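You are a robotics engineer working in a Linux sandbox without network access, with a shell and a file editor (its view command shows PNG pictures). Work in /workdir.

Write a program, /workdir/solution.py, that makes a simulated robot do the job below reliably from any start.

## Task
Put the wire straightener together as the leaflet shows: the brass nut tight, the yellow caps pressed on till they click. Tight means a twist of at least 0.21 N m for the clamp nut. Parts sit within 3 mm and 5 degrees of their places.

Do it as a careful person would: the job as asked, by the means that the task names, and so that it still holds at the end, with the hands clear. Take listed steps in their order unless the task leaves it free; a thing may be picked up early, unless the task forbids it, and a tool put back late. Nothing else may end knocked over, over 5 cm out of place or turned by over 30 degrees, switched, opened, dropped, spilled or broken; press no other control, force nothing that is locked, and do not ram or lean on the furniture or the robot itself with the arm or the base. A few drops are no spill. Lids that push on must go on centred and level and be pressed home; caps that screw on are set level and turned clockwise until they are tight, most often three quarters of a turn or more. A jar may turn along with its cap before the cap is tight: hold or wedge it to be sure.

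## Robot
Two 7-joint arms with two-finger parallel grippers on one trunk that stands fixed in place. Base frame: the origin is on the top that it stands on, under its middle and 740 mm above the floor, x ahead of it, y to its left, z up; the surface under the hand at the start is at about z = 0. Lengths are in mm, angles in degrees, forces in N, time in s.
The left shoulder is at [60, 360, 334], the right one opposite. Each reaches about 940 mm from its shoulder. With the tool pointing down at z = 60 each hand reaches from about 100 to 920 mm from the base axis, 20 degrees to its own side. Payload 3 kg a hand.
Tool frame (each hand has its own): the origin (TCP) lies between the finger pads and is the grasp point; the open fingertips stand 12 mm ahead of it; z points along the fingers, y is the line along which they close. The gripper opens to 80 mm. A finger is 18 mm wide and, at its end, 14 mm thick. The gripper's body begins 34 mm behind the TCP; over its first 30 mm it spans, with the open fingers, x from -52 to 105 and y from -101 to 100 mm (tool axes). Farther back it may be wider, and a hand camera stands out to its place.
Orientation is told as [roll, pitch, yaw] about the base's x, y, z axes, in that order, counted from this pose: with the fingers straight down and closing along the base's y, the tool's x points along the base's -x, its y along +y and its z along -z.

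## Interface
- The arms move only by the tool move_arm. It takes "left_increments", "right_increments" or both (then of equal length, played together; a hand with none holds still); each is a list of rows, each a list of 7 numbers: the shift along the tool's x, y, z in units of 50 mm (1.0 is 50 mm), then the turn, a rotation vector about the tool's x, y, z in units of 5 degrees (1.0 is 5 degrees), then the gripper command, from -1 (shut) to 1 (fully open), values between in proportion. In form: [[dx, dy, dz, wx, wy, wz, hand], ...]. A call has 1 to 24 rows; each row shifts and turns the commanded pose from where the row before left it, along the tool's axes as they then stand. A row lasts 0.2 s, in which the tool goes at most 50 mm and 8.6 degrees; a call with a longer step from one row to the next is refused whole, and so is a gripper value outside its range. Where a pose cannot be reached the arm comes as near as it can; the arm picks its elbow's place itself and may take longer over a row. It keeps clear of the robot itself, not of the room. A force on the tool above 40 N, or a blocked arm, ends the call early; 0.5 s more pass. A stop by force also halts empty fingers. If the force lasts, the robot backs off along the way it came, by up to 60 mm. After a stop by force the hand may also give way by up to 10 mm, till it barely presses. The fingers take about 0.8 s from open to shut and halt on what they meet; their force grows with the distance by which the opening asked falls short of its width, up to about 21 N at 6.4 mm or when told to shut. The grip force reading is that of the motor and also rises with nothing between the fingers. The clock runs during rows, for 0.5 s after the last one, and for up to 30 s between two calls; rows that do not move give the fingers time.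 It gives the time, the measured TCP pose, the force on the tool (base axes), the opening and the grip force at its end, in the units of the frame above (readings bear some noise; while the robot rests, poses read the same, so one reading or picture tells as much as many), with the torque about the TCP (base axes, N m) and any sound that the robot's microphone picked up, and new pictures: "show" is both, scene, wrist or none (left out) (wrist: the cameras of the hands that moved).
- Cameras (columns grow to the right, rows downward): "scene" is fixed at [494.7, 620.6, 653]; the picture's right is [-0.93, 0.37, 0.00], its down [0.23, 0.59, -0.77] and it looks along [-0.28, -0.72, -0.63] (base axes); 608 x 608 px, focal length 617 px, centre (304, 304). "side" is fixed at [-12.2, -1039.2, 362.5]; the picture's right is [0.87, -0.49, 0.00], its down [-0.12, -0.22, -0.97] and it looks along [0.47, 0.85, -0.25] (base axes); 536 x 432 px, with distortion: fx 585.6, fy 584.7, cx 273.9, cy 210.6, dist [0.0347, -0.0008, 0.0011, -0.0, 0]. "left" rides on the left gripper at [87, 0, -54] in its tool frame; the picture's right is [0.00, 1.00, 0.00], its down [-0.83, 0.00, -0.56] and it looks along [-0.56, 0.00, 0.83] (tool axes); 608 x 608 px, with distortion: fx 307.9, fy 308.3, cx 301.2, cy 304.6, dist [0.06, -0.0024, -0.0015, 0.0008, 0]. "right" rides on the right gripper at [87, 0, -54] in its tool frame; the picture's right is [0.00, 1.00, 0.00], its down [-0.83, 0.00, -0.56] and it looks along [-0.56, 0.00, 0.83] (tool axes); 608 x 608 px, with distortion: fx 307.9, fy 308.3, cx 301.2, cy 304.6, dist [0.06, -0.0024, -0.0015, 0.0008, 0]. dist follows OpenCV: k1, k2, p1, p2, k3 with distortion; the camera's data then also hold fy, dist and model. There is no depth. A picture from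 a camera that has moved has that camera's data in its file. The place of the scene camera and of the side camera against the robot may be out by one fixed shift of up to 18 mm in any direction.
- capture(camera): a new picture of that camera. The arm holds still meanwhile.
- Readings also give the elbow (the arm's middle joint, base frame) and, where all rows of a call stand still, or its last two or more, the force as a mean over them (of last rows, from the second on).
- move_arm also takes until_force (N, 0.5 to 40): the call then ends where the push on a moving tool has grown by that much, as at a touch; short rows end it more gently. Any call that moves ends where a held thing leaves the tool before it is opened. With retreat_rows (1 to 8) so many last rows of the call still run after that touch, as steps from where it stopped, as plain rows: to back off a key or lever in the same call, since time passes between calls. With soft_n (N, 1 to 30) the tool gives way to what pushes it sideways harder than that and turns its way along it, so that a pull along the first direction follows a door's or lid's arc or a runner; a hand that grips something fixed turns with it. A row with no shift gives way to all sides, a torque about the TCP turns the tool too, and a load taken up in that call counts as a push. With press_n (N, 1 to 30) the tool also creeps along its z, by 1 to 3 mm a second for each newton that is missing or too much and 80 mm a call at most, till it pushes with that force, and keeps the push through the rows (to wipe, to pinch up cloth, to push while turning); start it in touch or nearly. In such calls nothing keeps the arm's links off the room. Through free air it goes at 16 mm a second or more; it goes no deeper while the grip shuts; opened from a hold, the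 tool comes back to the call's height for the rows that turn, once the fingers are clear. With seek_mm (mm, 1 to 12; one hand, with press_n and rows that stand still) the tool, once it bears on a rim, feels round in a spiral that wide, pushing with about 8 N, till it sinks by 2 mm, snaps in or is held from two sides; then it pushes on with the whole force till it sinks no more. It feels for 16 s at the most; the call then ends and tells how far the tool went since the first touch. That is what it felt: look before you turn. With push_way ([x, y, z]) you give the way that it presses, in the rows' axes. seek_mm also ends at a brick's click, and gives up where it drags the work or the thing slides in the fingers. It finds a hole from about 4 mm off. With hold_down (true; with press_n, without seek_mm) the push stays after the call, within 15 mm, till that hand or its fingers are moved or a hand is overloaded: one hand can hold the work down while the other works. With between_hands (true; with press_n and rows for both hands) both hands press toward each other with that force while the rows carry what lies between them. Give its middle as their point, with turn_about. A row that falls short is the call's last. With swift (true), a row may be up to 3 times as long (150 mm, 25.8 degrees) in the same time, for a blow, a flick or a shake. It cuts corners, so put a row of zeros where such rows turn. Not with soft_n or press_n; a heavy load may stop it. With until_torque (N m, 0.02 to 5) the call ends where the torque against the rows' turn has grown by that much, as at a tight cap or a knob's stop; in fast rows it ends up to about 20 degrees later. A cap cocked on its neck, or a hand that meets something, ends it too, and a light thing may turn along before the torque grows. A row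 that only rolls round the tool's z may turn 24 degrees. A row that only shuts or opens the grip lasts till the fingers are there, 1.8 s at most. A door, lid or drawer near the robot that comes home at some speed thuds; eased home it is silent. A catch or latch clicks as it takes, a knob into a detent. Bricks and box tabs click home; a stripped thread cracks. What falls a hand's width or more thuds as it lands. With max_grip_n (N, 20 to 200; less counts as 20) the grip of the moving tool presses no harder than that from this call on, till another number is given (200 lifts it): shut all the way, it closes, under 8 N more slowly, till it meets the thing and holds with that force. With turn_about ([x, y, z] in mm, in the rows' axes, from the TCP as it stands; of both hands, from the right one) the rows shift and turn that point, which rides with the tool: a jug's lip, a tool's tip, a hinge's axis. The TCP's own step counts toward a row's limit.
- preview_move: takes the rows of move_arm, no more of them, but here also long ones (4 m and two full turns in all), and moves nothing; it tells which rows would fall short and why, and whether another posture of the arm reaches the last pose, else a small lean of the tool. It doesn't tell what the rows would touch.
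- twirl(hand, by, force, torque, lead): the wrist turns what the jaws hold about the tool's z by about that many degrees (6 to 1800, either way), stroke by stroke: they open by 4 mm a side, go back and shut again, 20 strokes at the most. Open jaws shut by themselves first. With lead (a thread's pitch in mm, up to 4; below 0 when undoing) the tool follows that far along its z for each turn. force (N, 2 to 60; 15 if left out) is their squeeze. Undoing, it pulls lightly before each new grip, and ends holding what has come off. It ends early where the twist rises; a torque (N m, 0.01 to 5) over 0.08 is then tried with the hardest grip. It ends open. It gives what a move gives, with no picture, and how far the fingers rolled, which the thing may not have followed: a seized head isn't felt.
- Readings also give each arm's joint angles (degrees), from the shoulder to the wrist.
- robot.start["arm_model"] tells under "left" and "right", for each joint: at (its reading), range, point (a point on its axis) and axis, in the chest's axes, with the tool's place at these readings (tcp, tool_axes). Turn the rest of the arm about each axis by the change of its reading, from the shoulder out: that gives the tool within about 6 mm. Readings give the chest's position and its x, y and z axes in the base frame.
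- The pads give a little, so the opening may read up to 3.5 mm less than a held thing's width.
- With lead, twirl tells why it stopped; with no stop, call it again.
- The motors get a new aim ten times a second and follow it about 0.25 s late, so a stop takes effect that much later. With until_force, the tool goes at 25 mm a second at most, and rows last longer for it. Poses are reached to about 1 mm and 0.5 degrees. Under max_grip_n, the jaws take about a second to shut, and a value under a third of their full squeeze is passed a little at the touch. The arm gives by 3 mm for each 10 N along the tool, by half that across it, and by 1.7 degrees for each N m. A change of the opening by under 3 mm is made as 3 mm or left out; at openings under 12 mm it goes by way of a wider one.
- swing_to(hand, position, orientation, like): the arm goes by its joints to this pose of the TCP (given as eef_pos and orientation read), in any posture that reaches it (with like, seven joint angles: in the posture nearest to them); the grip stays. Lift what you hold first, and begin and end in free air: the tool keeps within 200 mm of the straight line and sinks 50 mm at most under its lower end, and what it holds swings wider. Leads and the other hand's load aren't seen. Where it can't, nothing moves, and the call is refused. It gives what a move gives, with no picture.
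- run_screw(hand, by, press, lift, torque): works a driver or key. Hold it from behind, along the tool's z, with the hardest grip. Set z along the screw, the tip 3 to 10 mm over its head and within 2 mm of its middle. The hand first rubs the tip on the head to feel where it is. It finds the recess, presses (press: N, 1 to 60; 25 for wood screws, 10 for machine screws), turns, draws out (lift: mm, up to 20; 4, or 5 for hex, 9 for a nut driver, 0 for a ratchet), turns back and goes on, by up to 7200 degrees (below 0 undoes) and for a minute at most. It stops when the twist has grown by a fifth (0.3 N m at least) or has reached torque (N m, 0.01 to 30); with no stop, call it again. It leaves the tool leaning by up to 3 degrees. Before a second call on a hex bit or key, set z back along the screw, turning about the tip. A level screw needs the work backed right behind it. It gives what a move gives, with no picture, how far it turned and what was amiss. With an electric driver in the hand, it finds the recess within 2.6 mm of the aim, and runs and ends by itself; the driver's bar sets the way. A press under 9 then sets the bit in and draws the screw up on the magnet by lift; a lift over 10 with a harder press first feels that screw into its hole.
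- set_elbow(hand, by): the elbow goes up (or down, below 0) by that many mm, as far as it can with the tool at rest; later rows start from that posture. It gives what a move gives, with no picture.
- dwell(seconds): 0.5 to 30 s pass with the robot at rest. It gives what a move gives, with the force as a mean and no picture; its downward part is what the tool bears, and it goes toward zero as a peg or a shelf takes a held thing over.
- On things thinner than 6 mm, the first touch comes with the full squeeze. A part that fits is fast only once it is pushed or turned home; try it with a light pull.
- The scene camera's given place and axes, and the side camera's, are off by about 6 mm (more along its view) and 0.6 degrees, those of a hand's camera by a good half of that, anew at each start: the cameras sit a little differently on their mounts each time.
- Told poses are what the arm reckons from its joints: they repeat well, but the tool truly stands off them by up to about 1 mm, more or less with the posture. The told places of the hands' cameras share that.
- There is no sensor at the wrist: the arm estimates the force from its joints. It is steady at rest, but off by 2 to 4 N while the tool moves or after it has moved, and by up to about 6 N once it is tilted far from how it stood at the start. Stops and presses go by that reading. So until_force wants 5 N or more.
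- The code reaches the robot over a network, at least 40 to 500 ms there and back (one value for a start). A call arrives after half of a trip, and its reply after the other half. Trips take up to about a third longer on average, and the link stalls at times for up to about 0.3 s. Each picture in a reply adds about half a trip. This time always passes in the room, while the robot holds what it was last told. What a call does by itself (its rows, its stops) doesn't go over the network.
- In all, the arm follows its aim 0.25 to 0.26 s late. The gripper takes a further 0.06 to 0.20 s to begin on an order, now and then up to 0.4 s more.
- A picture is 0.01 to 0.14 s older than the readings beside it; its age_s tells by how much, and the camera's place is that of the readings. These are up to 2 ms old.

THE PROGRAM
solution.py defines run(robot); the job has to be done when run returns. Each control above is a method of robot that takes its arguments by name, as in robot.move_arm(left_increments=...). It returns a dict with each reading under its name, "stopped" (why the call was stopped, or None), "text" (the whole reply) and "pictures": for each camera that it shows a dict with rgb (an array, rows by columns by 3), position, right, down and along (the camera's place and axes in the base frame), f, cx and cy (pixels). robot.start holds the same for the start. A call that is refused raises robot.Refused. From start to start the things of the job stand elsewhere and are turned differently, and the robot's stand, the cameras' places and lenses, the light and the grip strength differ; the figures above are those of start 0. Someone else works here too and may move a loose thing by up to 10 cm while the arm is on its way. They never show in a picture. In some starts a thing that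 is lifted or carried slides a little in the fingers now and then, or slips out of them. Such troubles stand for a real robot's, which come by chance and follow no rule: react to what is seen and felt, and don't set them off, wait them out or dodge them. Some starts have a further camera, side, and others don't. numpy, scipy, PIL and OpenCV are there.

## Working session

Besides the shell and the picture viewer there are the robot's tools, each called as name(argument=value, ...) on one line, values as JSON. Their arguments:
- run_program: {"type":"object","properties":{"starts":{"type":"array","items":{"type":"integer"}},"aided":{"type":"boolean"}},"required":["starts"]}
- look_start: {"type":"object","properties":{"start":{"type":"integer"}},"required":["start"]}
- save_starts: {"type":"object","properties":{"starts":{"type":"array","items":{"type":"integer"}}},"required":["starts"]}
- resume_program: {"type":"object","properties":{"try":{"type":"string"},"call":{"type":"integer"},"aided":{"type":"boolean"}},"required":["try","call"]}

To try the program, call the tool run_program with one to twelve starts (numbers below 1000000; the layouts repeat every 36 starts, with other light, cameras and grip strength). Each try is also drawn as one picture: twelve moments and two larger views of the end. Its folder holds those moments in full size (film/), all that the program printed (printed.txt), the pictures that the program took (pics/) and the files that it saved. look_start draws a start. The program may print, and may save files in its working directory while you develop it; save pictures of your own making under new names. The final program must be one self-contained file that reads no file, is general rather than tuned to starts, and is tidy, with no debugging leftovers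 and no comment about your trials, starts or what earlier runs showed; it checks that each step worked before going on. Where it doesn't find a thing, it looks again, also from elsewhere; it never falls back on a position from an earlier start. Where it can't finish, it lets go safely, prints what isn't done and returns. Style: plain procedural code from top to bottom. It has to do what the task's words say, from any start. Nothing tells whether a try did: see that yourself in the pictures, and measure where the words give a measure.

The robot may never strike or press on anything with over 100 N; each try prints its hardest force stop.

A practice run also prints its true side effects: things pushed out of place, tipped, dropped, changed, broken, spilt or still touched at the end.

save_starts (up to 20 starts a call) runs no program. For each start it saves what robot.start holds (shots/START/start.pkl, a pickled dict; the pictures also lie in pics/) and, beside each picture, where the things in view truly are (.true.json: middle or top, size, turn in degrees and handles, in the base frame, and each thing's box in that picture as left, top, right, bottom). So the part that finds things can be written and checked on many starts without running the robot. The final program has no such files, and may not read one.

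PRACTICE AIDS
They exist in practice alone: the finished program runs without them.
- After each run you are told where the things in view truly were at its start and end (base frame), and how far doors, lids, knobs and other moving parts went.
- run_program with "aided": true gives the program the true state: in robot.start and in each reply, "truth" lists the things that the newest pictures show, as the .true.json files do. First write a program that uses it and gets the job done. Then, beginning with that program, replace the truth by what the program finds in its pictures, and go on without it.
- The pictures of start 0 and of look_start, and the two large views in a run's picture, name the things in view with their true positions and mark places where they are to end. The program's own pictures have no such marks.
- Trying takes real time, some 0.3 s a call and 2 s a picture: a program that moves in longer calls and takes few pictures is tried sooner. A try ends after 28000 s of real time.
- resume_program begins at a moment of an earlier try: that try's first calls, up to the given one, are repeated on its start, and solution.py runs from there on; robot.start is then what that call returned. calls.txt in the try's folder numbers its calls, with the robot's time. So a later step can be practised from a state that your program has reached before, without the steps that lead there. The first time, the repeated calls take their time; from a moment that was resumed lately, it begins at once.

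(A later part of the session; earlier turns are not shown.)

run_program(starts=[12,13,14,15,16,17,18,19,20,21,22,23])

```text
start 12: the program ran to its end; ended at 1275 s after 602 calls; force stops 1, the hardest at 40 N; side effects: none; picture: runs/025_start12/film.png
truly, at the start (base frame, mm): roller slide middle [181.0, -208.0, 19.0], turned -9.0 degrees; grooved roller middle [345.0, 325.0, 8.0], turned 126.0 degrees; grooved roller middle [253.0, 299.0, 8.0], turned -96.0 degrees; grooved roller middle [82.0, 225.0, 8.0], turned 27.0 degrees; grooved roller middle [166.0, 257.0, 8.0], turned 102.0 degrees; grooved roller middle [263.0, 450.0, 8.0], turned -65.0 degrees; wire guide middle [165.0, 28.0, 17.0], turned -53.0 degrees; wire guide middle [360.0, 404.0, 17.0], turned 128.0 degrees; clamp nut middle [450.0, -108.0, 18.0], turned 118.0 degrees; stud cap middle [353.0, -62.0, 8.0], turned -27.0 degrees; stud cap middle [374.0, -281.0, 8.0], turned -38.0 degrees; stud cap middle [101.0, -45.0, 8.0], turned 113.0 degrees; stud cap middle [184.0, -32.0, 8.0], turned -108.0 degrees; stud cap middle [429.0, 117.0, 8.0], turned 40.0 degrees; leaflet middle [579.0, 197.0, 133.0], turned -94.0 degrees; leaflet middle [871.0, 100.0, 133.0], turned 90.0 degrees
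truly, at the end (base frame, mm): roller slide middle [294.0, 100.0, 35.0], turned -90.0 degrees; grooved roller middle [241.0, 36.0, 36.0], turned 126.0 degrees; grooved roller middle [241.0, 100.0, 36.0], turned 160.0 degrees; grooved roller middle [277.0, 132.0, 36.0], turned -100.0 degrees; grooved roller middle [277.0, 67.0, 36.0], turned 102.0 degrees; grooved roller middle [241.0, 164.0, 36.0], turned -170.0 degrees; wire guide middle [165.0, 28.0, 17.0], turned -53.0 degrees; wire guide middle [360.0, 404.0, 17.0], turned 128.0 degrees; clamp nut middle [310.0, 100.0, 46.0], turned 155.0 degrees; stud cap middle [241.0, 36.0, 52.0], turned 48.0 degrees; stud cap middle [277.0, 68.0, 52.0], turned -68.0 degrees; stud cap middle [101.0, -45.0, 8.0], turned 113.0 degrees; stud cap middle [241.0, 164.0, 52.0], turned -47.0 degrees; stud cap middle [241.0, 100.0, 52.0], turned 132.0 degrees
 591  1274 Not done: the cap could not be fitted; 3 parts are not in place. real 1144 s, cpu 128 s

start 13: the program ran to its end; ended at 668 s after 342 calls; force stops 1, the hardest at 44 N; side effects: none; picture: runs/025_start13/film.png
truly, at the start (base frame, mm): roller slide middle [409.0, -364.0, 19.0], turned 129.0 degrees; grooved roller middle [282.0, 297.0, 8.0], turned 123.0 degrees; grooved roller middle [195.0, 377.0, 8.0], turned 62.0 degrees; grooved roller middle [125.0, 251.0, 8.0], turned -25.0 degrees; grooved roller middle [350.0, 433.0, 8.0], turned -71.0 degrees; grooved roller middle [125.0, 114.0, 8.0], turned 115.0 degrees; wire guide middle [367.0, 171.0, 17.0], turned 3.0 degrees; wire guide middle [233.0, 461.0, 17.0], turned 147.0 degrees; clamp nut middle [323.0, -107.0, 18.0], turned -178.0 degrees; stud cap middle [426.0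, -27.0, 8.0], turned 111.0 degrees; stud cap middle [184.0, 71.0, 8.0], turned -174.0 degrees; stud cap middle [309.0, -252.0, 8.0], turned -53.0 degrees; stud cap middle [364.0, -5.0, 8.0], turned -94.0 degrees; stud cap middle [414.0, 85.0, 8.0], turned 16.0 degrees; leaflet middle [589.0, 182.0, 133.0], turned -91.0 degrees
truly, at the end (base frame, mm): roller slide middle [294.0, 100.0, 35.0], turned -90.0 degrees; grooved roller middle [241.0, 36.0, 36.0], turned 107.0 degrees; grooved roller middle [277.0, 68.0, 36.0], turned -45.0 degrees; grooved roller middle [103.0, 272.0, 8.0], turned -178.0 degrees; grooved roller middle [241.0, 164.0, 36.0], turned -146.0 degrees; grooved roller middle [241.0, 100.0, 36.0], turned -95.0 degrees; wire guide middle [367.0, 171.0, 17.0], turned 3.0 degrees; wire guide middle [233.0, 461.0, 17.0], turned 147.0 degrees; clamp nut middle [310.0, 100.0, 46.0], turned -156.0 degrees; stud cap middle [426.0, -27.0, 8.0], turned 111.0 degrees; stud cap middle [184.0, 71.0, 8.0], turned -174.0 degrees; stud cap middle [309.0, -252.0, 8.0], turned -53.0 degrees; stud cap middle [364.0, -5.0, 8.0], turned -94.0 degrees; stud cap middle [414.0, 85.0, 8.0], turned 16.0 degrees
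 338   668 Not done: the roller could not be fitted; 8 parts are not in place. real 628 s, cpu 70 s

start 14: the program ran to its end; ended at 1398 s after 631 calls; force stops 0; side effects: none; picture: runs/025_start14/film.png
truly, at the start (base frame, mm): roller slide middle [399.0, -255.0, 19.0], turned -93.0 degrees; grooved roller middle [450.0, 67.0, 8.0], turned -179.0 degrees; grooved roller middle [232.0, 279.0, 8.0], turned 22.0 degrees; grooved roller middle [303.0, 404.0, 8.0], turned 96.0 degrees; grooved roller middle [439.0, 208.0, 8.0], turned -179.0 degrees; grooved roller middle [591.0, 283.0, 8.0], turned 70.0 degrees; wire guide middle [217.0, 145.0, 17.0], turned -40.0 degrees; wire guide middle [296.0, 292.0, 17.0], turned -72.0 degrees; clamp nut middle [434.0, -127.0, 18.0], turned -44.0 degrees; stud cap middle [175.0, -191.0, 8.0], turned -65.0 degrees; stud cap middle [207.0, 61.0, 8.0], turned 169.0 degrees; stud cap middle [489.0, -385.0, 8.0], turned -92.0 degrees; stud cap middle [235.0, -97.0, 8.0], turned -110.0 degrees; stud cap middle [383.0, -379.0, 8.0], turned 69.0 degrees; leaflet middle [640.0, 3.0, 133.0], turned -88.0 degrees
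truly, at the end (base frame, mm): roller slide middle [344.0, 50.0, 35.0], turned -90.0 degrees; grooved roller middle [291.0, -14.0, 36.0], turned 90.0 degrees; grooved roller middle [327.0, 18.0, 36.0], turned -114.0 degrees; grooved roller middle [327.0, 82.0, 36.0], turned 81.0 degrees; grooved roller middle [291.0, 50.0, 36.0], turned -81.0 degrees; grooved roller middle [291.0, 114.0, 36.0], turned 69.0 degrees; wire guide middle [175.0, 136.0, 8.0], turned 12.0 degrees; wire guide middle [309.0, -68.0, 33.0], turned -90.0 degrees; clamp nut middle [360.0, 50.0, 46.0], turned -87.0 degrees; stud cap middle [327.0, 18.0, 52.0], turned -65.0 degrees; stud cap middle [291.0, 114.0, 52.0], turned -147.0 degrees; stud cap middle [291.0, 50.0, 52.0], turned -73.0 degrees; stud cap middle [291.0, -14.0, 52.0], turned -170.0 degrees; stud cap middle [327.0, 82.0, 52.0], turned 164.0 degrees
 631  1398 Not done: the guide could not be fitted; 1 parts are not in place. real 1294 s, cpu 87 s

start 15: the program ran to its end; ended at 1134 s after 471 calls; force stops 0; side effects: none; picture: runs/025_start15/film.png
truly, at the start (base frame, mm): roller slide middle [390.0, -264.0, 19.0], turned 100.0 degrees; grooved roller middle [407.0, 47.0, 8.0], turned -153.0 degrees; grooved roller middle [183.0, 16.0, 8.0], turned -166.0 degrees; grooved roller middle [445.0, 135.0, 8.0], turned 14.0 degrees; grooved roller middle [212.0, 203.0, 8.0], turned -104.0 degrees; grooved roller middle [431.0, 356.0, 8.0], turned 35.0 degrees; wire guide middle [356.0, 244.0, 17.0], turned 158.0 degrees; wire guide middle [173.0, 271.0, 17.0], turned 6.0 degrees; clamp nut middle [116.0, -162.0, 18.0], turned 83.0 degrees; stud cap middle [113.0, 34.0, 8.0], turned 52.0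 degrees; stud cap middle [425.0, -159.0, 8.0], turned -20.0 degrees; stud cap middle [472.0, 45.0, 8.0], turned 102.0 degrees; stud cap middle [366.0, -171.0, 8.0], turned -140.0 degrees; stud cap middle [216.0, -257.0, 8.0], turned -53.0 degrees; leaflet middle [614.0, 52.0, 133.0], turned -92.0 degrees; leaflet middle [921.0, 50.0, 133.0], turned 90.0 degrees
truly, at the end (base frame, mm): roller slide middle [344.0, 50.0, 35.0], turned -90.0 degrees; grooved roller middle [291.0, 50.0, 36.0], turned -168.0 degrees; grooved roller middle [327.0, 18.0, 36.0], turned 149.0 degrees; grooved roller middle [291.0, -14.0, 36.0], turned -91.0 degrees; grooved roller middle [291.0, 114.0, 36.0], turned -104.0 degrees; grooved roller middle [327.0, 83.0, 36.0], turned 34.0 degrees; wire guide middle [309.0, -68.0, 33.0], turned 90.0 degrees; wire guide middle [309.0, 168.0, 33.0], turned -90.0 degrees; clamp nut middle [360.0, 50.0, 46.0], turned 86.0 degrees; stud cap middle [327.0, 82.0, 52.0], turned 127.0 degrees; stud cap middle [291.0, 50.0, 52.0], turned -33.0 degrees; stud cap middle [291.0, 114.0, 52.0], turned 146.0 degrees; stud cap middle [291.0, -14.0, 52.0], turned -140.0 degrees; stud cap middle [327.0, 18.0, 52.0], turned -23.0 degrees
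 471  1134 The wire straightener is assembled. real 1056 s, cpu 72 s

start 16: the program ran to its end; ended at 1151 s after 547 calls; force stops 1, the hardest at 40 N; side effects: none; picture: runs/025_start16/film.png
truly, at the start (base frame, mm): roller slide middle [293.0, -520.0, 19.0], turned 82.0 degrees; grooved roller middle [474.0, -29.0, 8.0], turned 10.0 degrees; grooved roller middle [212.0, 47.0, 8.0], turned 78.0 degrees; grooved roller middle [388.0, 412.0, 8.0], turned 1.0 degrees; grooved roller middle [268.0, 333.0, 8.0], turned -114.0 degrees; grooved roller middle [206.0, 129.0, 8.0], turned 166.0 degrees; wire guide middle [533.0, 324.0, 17.0], turned 50.0 degrees; wire guide middle [379.0, 109.0, 17.0], turned -93.0 degrees; clamp nut middle [469.0, -495.0, 18.0], turned -114.0 degrees; stud cap middle [448.0, 39.0, 8.0], turned 121.0 degrees; stud cap middle [216.0, -139.0, 8.0], turned 24.0 degrees; stud cap middle [425.0, -205.0, 8.0], turned 99.0 degrees; stud cap middle [417.0, -325.0, 8.0], turned 86.0 degrees; stud cap middle [196.0, -336.0, 8.0], turned -19.0 degrees; leaflet middle [618.0, -33.0, 133.0], turned -90.0 degrees; leaflet middle [921.0, -50.0, 133.0], turned 90.0 degrees
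truly, at the end (base frame, mm): roller slide middle [344.0, -50.0, 35.0], turned -90.0 degrees; grooved roller middle [291.0, -114.0, 36.0], turned -93.0 degrees; grooved roller middle [291.0, 14.0, 36.0], turned -176.0 degrees; grooved roller middle [327.0, -82.0, 36.0], turned -14.0 degrees; grooved roller middle [327.0, -18.0, 36.0], turned -155.0 degrees; grooved roller middle [291.0, -50.0, 36.0], turned 107.0 degrees; wire guide middle [309.0, -168.0, 33.0], turned -90.0 degrees; wire guide middle [309.0, 68.0, 33.0], turned -90.0 degrees; clamp nut middle [360.0, -50.0, 46.0], turned -34.0 degrees; stud cap middle [291.0, 14.0, 52.0], turned 76.0 degrees; stud cap middle [327.0, -82.0, 52.0], turned -51.0 degrees; stud cap middle [291.0, -50.0, 52.0], turned 99.0 degrees; stud cap middle [291.0, -114.0, 52.0], turned 87.0 degrees; stud cap middle [327.0, -18.0, 52.0], turned 56.0 degrees
 547  1150 The wire straightener is assembled. real 1034 s, cpu 67 s

start 17: the program ran to its end; ended at 888 s after 477 calls; force stops 1, the hardest at 40 N; side effects: none; picture: runs/025_start17/film.png
truly, at the start (base frame, mm): roller slide middle [434.0, -66.0, 19.0], turned -83.0 degrees; grooved roller middle [190.0, 17.0, 8.0], turned 158.0 degrees; grooved roller middle [442.0, 93.0, 8.0], turned -128.0 degrees; grooved roller middle [247.0, 254.0, 8.0], turned 99.0 degrees; grooved roller middle [382.0, 259.0, 8.0], turned 82.0 degrees; grooved roller middle [526.0, 411.0, 8.0], turned -80.0 degrees; wire guide middle [381.0, 372.0, 17.0], turned -36.0 degrees; wire guide middle [469.0, 310.0, 17.0], turned -35.0 degrees; clamp nut middle [114.0, -248.0, 18.0], turned -13.0 degrees; stud cap middle [285.0, -428.0, 8.0], turned -37.0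 degrees; stud cap middle [246.0, -64.0, 8.0], turned -7.0 degrees; stud cap middle [212.0, -179.0, 8.0], turned 156.0 degrees; stud cap middle [326.0, -183.0, 8.0], turned -100.0 degrees; stud cap middle [450.0, -161.0, 8.0], turned 115.0 degrees; leaflet middle [642.0, 2.0, 133.0], turned -89.0 degrees
truly, at the end (base frame, mm): roller slide middle [344.0, 50.0, 35.0], turned -90.0 degrees; grooved roller middle [327.0, 81.0, 36.0], turned -172.0 degrees; grooved roller middle [291.0, 50.0, 36.0], turned -173.0 degrees; grooved roller middle [291.0, 114.0, 36.0], turned 129.0 degrees; grooved roller middle [291.0, -14.0, 36.0], turned 82.0 degrees; grooved roller middle [327.0, 17.0, 36.0], turned -81.0 degrees; wire guide middle [309.0, 168.0, 33.0], turned -90.0 degrees; wire guide middle [309.0, -68.0, 33.0], turned -89.0 degrees; clamp nut middle [360.0, 50.0, 46.0], turned -36.0 degrees; stud cap middle [327.0, 82.0, 52.0], turned 54.0 degrees; stud cap middle [327.0, 18.0, 52.0], turned -99.0 degrees; stud cap middle [291.0, -14.0, 52.0], turned 171.0 degrees; stud cap middle [291.0, 50.0, 52.0], turned -100.0 degrees; stud cap middle [291.0, 114.0, 52.0], turned 140.0 degrees
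 476   888 The wire straightener is assembled. real 867 s, cpu 69 s

start 18: the program ran to its end; ended at 806 s after 467 calls; force stops 0; side effects: none; picture: runs/025_start18/film.png
truly, at the start (base frame, mm): roller slide middle [327.0, -509.0, 19.0], turned 19.0 degrees; grooved roller middle [559.0, 170.0, 8.0], turned -105.0 degrees; grooved roller middle [129.0, 216.0, 8.0], turned -177.0 degrees; grooved roller middle [192.0, 143.0, 8.0], turned -125.0 degrees; grooved roller middle [236.0, 248.0, 8.0], turned 42.0 degrees; grooved roller middle [423.0, -174.0, 8.0], turned -130.0 degrees; wire guide middle [417.0, 152.0, 17.0], turned 67.0 degrees; wire guide middle [519.0, 258.0, 17.0], turned -179.0 degrees; clamp nut middle [323.0, -292.0, 18.0], turned 40.0 degrees; stud cap middle [214.0, -266.0, 8.0], turned -50.0 degrees; stud cap middle [455.0, -14.0, 8.0], turned 61.0 degrees; stud cap middle [235.0, -374.0, 8.0], turned -85.0 degrees; stud cap middle [450.0, -254.0, 8.0], turned 145.0 degrees; stud cap middle [242.0, -199.0, 8.0], turned 119.0 degrees; leaflet middle [617.0, -130.0, 133.0], turned -92.0 degrees
truly, at the end (base frame, mm): roller slide middle [344.0, -100.0, 35.0], turned -90.0 degrees; grooved roller middle [291.0, -164.0, 36.0], turned 166.0 degrees; grooved roller middle [328.0, -68.0, 36.0], turned 78.0 degrees; grooved roller middle [291.0, -36.0, 36.0], turned -80.0 degrees; grooved roller middle [327.0, -132.0, 36.0], turned 43.0 degrees; grooved roller middle [291.0, -100.0, 36.0], turned -131.0 degrees; wire guide middle [309.0, 18.0, 33.0], turned 90.0 degrees; wire guide middle [309.0, -218.0, 33.0], turned 90.0 degrees; clamp nut middle [360.0, -100.0, 46.0], turned 32.0 degrees; stud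 cap middle [327.0, -132.0, 52.0], turned -19.0 degrees; stud cap middle [291.0, -164.0, 52.0], turned 32.0 degrees; stud cap middle [327.0, -68.0, 52.0], turned 5.0 degrees; stud cap middle [291.0, -100.0, 52.0], turned 112.0 degrees; stud cap middle [291.0, -36.0, 52.0], turned 59.0 degrees
 465   806 The wire straightener is assembled. real 839 s, cpu 85 s

start 19: the program ran to its end; ended at 793 s after 473 calls; force stops 0; side effects: none; picture: runs/025_start19/film.png
truly, at the start (base frame, mm): roller slide middle [347.0, -139.0, 19.0], turned -1.0 degrees; grooved roller middle [332.0, 388.0, 8.0], turned 9.0 degrees; grooved roller middle [234.0, 476.0, 8.0], turned -150.0 degrees; grooved roller middle [334.0, 452.0, 8.0], turned -99.0 degrees; grooved roller middle [479.0, 18.0, 8.0], turned 132.0 degrees; grooved roller middle [231.0, 21.0, 8.0], turned 63.0 degrees; wire guide middle [116.0, 107.0, 17.0], turned 177.0 degrees; wire guide middle [400.0, 232.0, 17.0], turned -127.0 degrees; clamp nut middle [505.0, -397.0, 18.0], turned -161.0 degrees; stud cap middle [440.0, -199.0, 8.0], turned -55.0 degrees; stud cap middle [151.0, -170.0, 8.0], turned -142.0 degrees; stud cap middle [433.0, -256.0, 8.0], turned -107.0 degrees; stud cap middle [297.0, -355.0, 8.0], turned -90.0 degrees; stud cap middle [238.0, -217.0, 8.0], turned -32.0 degrees; leaflet middle [627.0, -1.0, 133.0], turned -91.0 degrees; leaflet middle [921.0, 50.0, 133.0], turned 90.0 degrees
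truly, at the end (base frame, mm): roller slide middle [344.0, 50.0, 35.0], turned -90.0 degrees; grooved roller middle [291.0, 114.0, 36.0], turned 55.0 degrees; grooved roller middle [327.0, 82.0, 36.0], turned 135.0 degrees; grooved roller middle [327.0, 18.0, 36.0], turned -39.0 degrees; grooved roller middle [291.0, -14.0, 36.0], turned 177.0 degrees; grooved roller middle [291.0, 50.0, 36.0], turned 78.0 degrees; wire guide middle [309.0, 168.0, 33.0], turned 90.0 degrees; wire guide middle [309.0, -68.0, 33.0], turned 90.0 degrees; clamp nut middle [360.0, 50.0, 46.0], turned -90.0 degrees; stud cap middle [291.0, 114.0, 52.0], turned -25.0 degrees; stud cap middle [327.0, 82.0, 52.0], turned -112.0 degrees; stud cap middle [291.0, -14.0, 52.0], turned -107.0 degrees; stud cap middle [291.0, 50.0, 52.0], turned -73.0 degrees; stud cap middle [327.0, 18.0, 52.0], turned -32.0 degrees
 470   793 The wire straightener is assembled. real 749 s, cpu 56 s

start 20: the program ran to its end; ended at 956 s after 476 calls; force stops 0; side effects: none; picture: runs/025_start20/film.png
truly, at the start (base frame, mm): roller slide middle [116.0, -169.0, 19.0], turned 177.0 degrees; grooved roller middle [212.0, 108.0, 8.0], turned -90.0 degrees; grooved roller middle [211.0, 245.0, 8.0], turned -65.0 degrees; grooved roller middle [344.0, 310.0, 8.0], turned 155.0 degrees; grooved roller middle [441.0, 368.0, 8.0], turned -91.0 degrees; grooved roller middle [440.0, 95.0, 8.0], turned 109.0 degrees; wire guide middle [360.0, 167.0, 17.0], turned -153.0 degrees; wire guide middle [478.0, 309.0, 17.0], turned 66.0 degrees; clamp nut middle [422.0, -334.0, 18.0], turned -31.0 degrees; stud cap middle [206.0, -86.0, 8.0], turned -148.0 degrees; stud cap middle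 [413.0, -393.0, 8.0], turned -81.0 degrees; stud cap middle [304.0, -441.0, 8.0], turned 24.0 degrees; stud cap middle [364.0, -253.0, 8.0], turned -139.0 degrees; stud cap middle [398.0, -125.0, 8.0], turned 128.0 degrees; leaflet middle [631.0, -67.0, 133.0], turned -91.0 degrees
truly, at the end (base frame, mm): roller slide middle [344.0, -50.0, 35.0], turned -90.0 degrees; grooved roller middle [327.0, -82.0, 36.0], turned 149.0 degrees; grooved roller middle [327.0, -18.0, 36.0], turned -170.0 degrees; grooved roller middle [291.0, 14.0, 36.0], turned -144.0 degrees; grooved roller middle [291.0, -50.0, 36.0], turned -105.0 degrees; grooved roller middle [291.0, -114.0, 36.0], turned 18.0 degrees; wire guide middle [309.0, 68.0, 33.0], turned -90.0 degrees; wire guide middle [309.0, -168.0, 33.0], turned 90.0 degrees; clamp nut middle [360.0, -50.0, 46.0], turned -55.0 degrees; stud cap middle [291.0, -50.0, 52.0], turned -178.0 degrees; stud cap middle [291.0, 14.0, 52.0], turned -21.0 degrees; stud cap middle [327.0, -82.0, 52.0], turned 99.0 degrees; stud cap middle [291.0, -114.0, 52.0], turned -139.0 degrees; stud cap middle [327.0, -18.0, 52.0], turned -52.0 degrees
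 476   955 The wire straightener is assembled. real 877 s, cpu 63 s

start 21: the program ran to its end; ended at 988 s after 477 calls; force stops 0; side effects: none; picture: runs/025_start21/film.png
truly, at the start (base frame, mm): roller slide middle [452.0, -309.0, 19.0], turned -172.0 degrees; grooved roller middle [459.0, 323.0, 8.0], turned -86.0 degrees; grooved roller middle [255.0, 402.0, 8.0], turned 68.0 degrees; grooved roller middle [462.0, 242.0, 8.0], turned -180.0 degrees; grooved roller middle [422.0, 78.0, 8.0], turned 85.0 degrees; grooved roller middle [264.0, 580.0, 8.0], turned -13.0 degrees; wire guide middle [197.0, 187.0, 17.0], turned 49.0 degrees; wire guide middle [410.0, 546.0, 17.0], turned 47.0 degrees; clamp nut middle [481.0, 29.0, 18.0], turned 16.0 degrees; stud cap middle [294.0, -144.0, 8.0], turned 69.0 degrees; stud cap middle [377.0, -187.0, 8.0], turned -14.0 degrees; stud cap middle [478.0, 111.0, 8.0], turned 56.0 degrees; stud cap middle [427.0, 185.0, 8.0], turned -58.0 degrees; stud cap middle [215.0, 133.0, 8.0], turned -31.0 degrees; leaflet middle [630.0, 85.0, 133.0], turned -87.0 degrees
truly, at the end (base frame, mm): roller slide middle [344.0, 150.0, 35.0], turned -90.0 degrees; grooved roller middle [291.0, 150.0, 36.0], turned -102.0 degrees; grooved roller middle [327.0, 118.0, 36.0], turned 8.0 degrees; grooved roller middle [291.0, 86.0, 36.0], turned -150.0 degrees; grooved roller middle [291.0, 214.0, 36.0], turned 24.0 degrees; grooved roller middle [327.0, 182.0, 36.0], turned 152.0 degrees; wire guide middle [309.0, 268.0, 33.0], turned -90.0 degrees; wire guide middle [309.0, 32.0, 33.0], turned -90.0 degrees; clamp nut middle [360.0, 150.0, 46.0], turned 52.0 degrees; stud cap middle [327.0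, 182.0, 52.0], turned 98.0 degrees; stud cap middle [327.0, 118.0, 52.0], turned 16.0 degrees; stud cap middle [291.0, 86.0, 52.0], turned 85.0 degrees; stud cap middle [291.0, 150.0, 52.0], turned 1.0 degrees; stud cap middle [291.0, 214.0, 52.0], turned 60.0 degrees
 475   988 The wire straightener is assembled. real 928 s, cpu 71 s

start 22: the program ran to its end; ended at 991 s after 513 calls; force stops 0; side effects: ws cap2 on the floor; picture: runs/025_start22/film.png
truly, at the start (base frame, mm): roller slide middle [393.0, -278.0, 19.0], turned -172.0 degrees; grooved roller middle [208.0, 336.0, 8.0], turned -38.0 degrees; grooved roller middle [313.0, 232.0, 8.0], turned -1.0 degrees; grooved roller middle [393.0, 252.0, 8.0], turned 170.0 degrees; grooved roller middle [369.0, 81.0, 8.0], turned -173.0 degrees; grooved roller middle [250.0, 430.0, 8.0], turned 9.0 degrees; wire guide middle [424.0, 79.0, 17.0], turned 79.0 degrees; wire guide middle [59.0, 74.0, 17.0], turned -72.0 degrees; clamp nut middle [259.0, -210.0, 18.0], turned 130.0 degrees; stud cap middle [183.0, -249.0, 8.0], turned -128.0 degrees; stud cap middle [380.0, -45.0, 8.0], turned -131.0 degrees; stud cap middle [310.0, -363.0, 8.0], turned -60.0 degrees; stud cap middle [393.0, -208.0, 8.0], turned 32.0 degrees; stud cap middle [390.0, -353.0, 8.0], turned 153.0 degrees; leaflet middle [580.0, -36.0, 133.0], turned -93.0 degrees; leaflet middle [871.0, 0.0, 133.0], turned 90.0 degrees
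truly, at the end (base frame, mm): roller slide middle [294.0, 0.0, 35.0], turned -90.0 degrees; grooved roller middle [277.0, 32.0, 36.0], turned 172.0 degrees; grooved roller middle [241.0, 64.0, 36.0], turned 59.0 degrees; grooved roller middle [241.0, 0.0, 36.0], turned 130.0 degrees; grooved roller middle [241.0, -64.0, 36.0], turned 68.0 degrees; grooved roller middle [277.0, -32.0, 36.0], turned 24.0 degrees; wire guide middle [424.0, 79.0, 17.0], turned 79.0 degrees; wire guide middle [59.0, 74.0, 17.0], turned -72.0 degrees; clamp nut middle [310.0, 0.0, 46.0], turned 123.0 degrees; stud cap middle [277.0, -32.0, 52.0], turned -112.0 degrees; stud cap middle [241.0, 64.0, 52.0], turned -87.0 degrees; stud cap middle [479.0, -833.0, -729.0], turned -173.0 degrees; stud cap middle [241.0, 0.0, 52.0], turned 33.0 degrees; stud cap middle [241.0, -64.0, 52.0], turned 123.0 degrees
 512   991 Not done: the cap could not be fitted; 3 parts are not in place. real 915 s, cpu 71 s

start 23: the program ran to its end; ended at 907 s after 475 calls; force stops 0; side effects: none; picture: runs/025_start23/film.png
truly, at the start (base frame, mm): roller slide middle [469.0, -452.0, 19.0], turned 150.0 degrees; grooved roller middle [123.0, 98.0, 8.0], turned -19.0 degrees; grooved roller middle [455.0, 372.0, 8.0], turned -10.0 degrees; grooved roller middle [607.0, 164.0, 8.0], turned -70.0 degrees; grooved roller middle [260.0, 167.0, 8.0], turned 81.0 degrees; grooved roller middle [239.0, 29.0, 8.0], turned -106.0 degrees; wire guide middle [523.0, 267.0, 17.0], turned -131.0 degrees; wire guide middle [452.0, 122.0, 17.0], turned -164.0 degrees; clamp nut middle [321.0, -296.0, 18.0], turned -171.0 degrees; stud cap middle [422.0, -296.0, 8.0], turned 178.0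 degrees; stud cap middle [172.0, -165.0, 8.0], turned -51.0 degrees; stud cap middle [374.0, -327.0, 8.0], turned 170.0 degrees; stud cap middle [440.0, -228.0, 8.0], turned -22.0 degrees; stud cap middle [248.0, -47.0, 8.0], turned 37.0 degrees; leaflet middle [618.0, -98.0, 133.0], turned -92.0 degrees
truly, at the end (base frame, mm): roller slide middle [344.0, -50.0, 35.0], turned -90.0 degrees; grooved roller middle [327.0, -82.0, 36.0], turned -93.0 degrees; grooved roller middle [291.0, -114.0, 36.0], turned -130.0 degrees; grooved roller middle [327.0, -18.0, 36.0], turned 170.0 degrees; grooved roller middle [291.0, 14.0, 36.0], turned 127.0 degrees; grooved roller middle [291.0, -50.0, 36.0], turned -122.0 degrees; wire guide middle [309.0, 68.0, 33.0], turned -90.0 degrees; wire guide middle [309.0, -168.0, 33.0], turned 90.0 degrees; clamp nut middle [360.0, -50.0, 46.0], turned 174.0 degrees; stud cap middle [327.0, -82.0, 52.0], turned -136.0 degrees; stud cap middle [291.0, -50.0, 52.0], turned -37.0 degrees; stud cap middle [291.0, 14.0, 52.0], turned 155.0 degrees; stud cap middle [291.0, -114.0, 52.0], turned -37.0 degrees; stud cap middle [327.0, -18.0, 52.0], turned -23.0 degrees
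 475   907 The wire straightener is assembled. real 901 s, cpu 70 s
```

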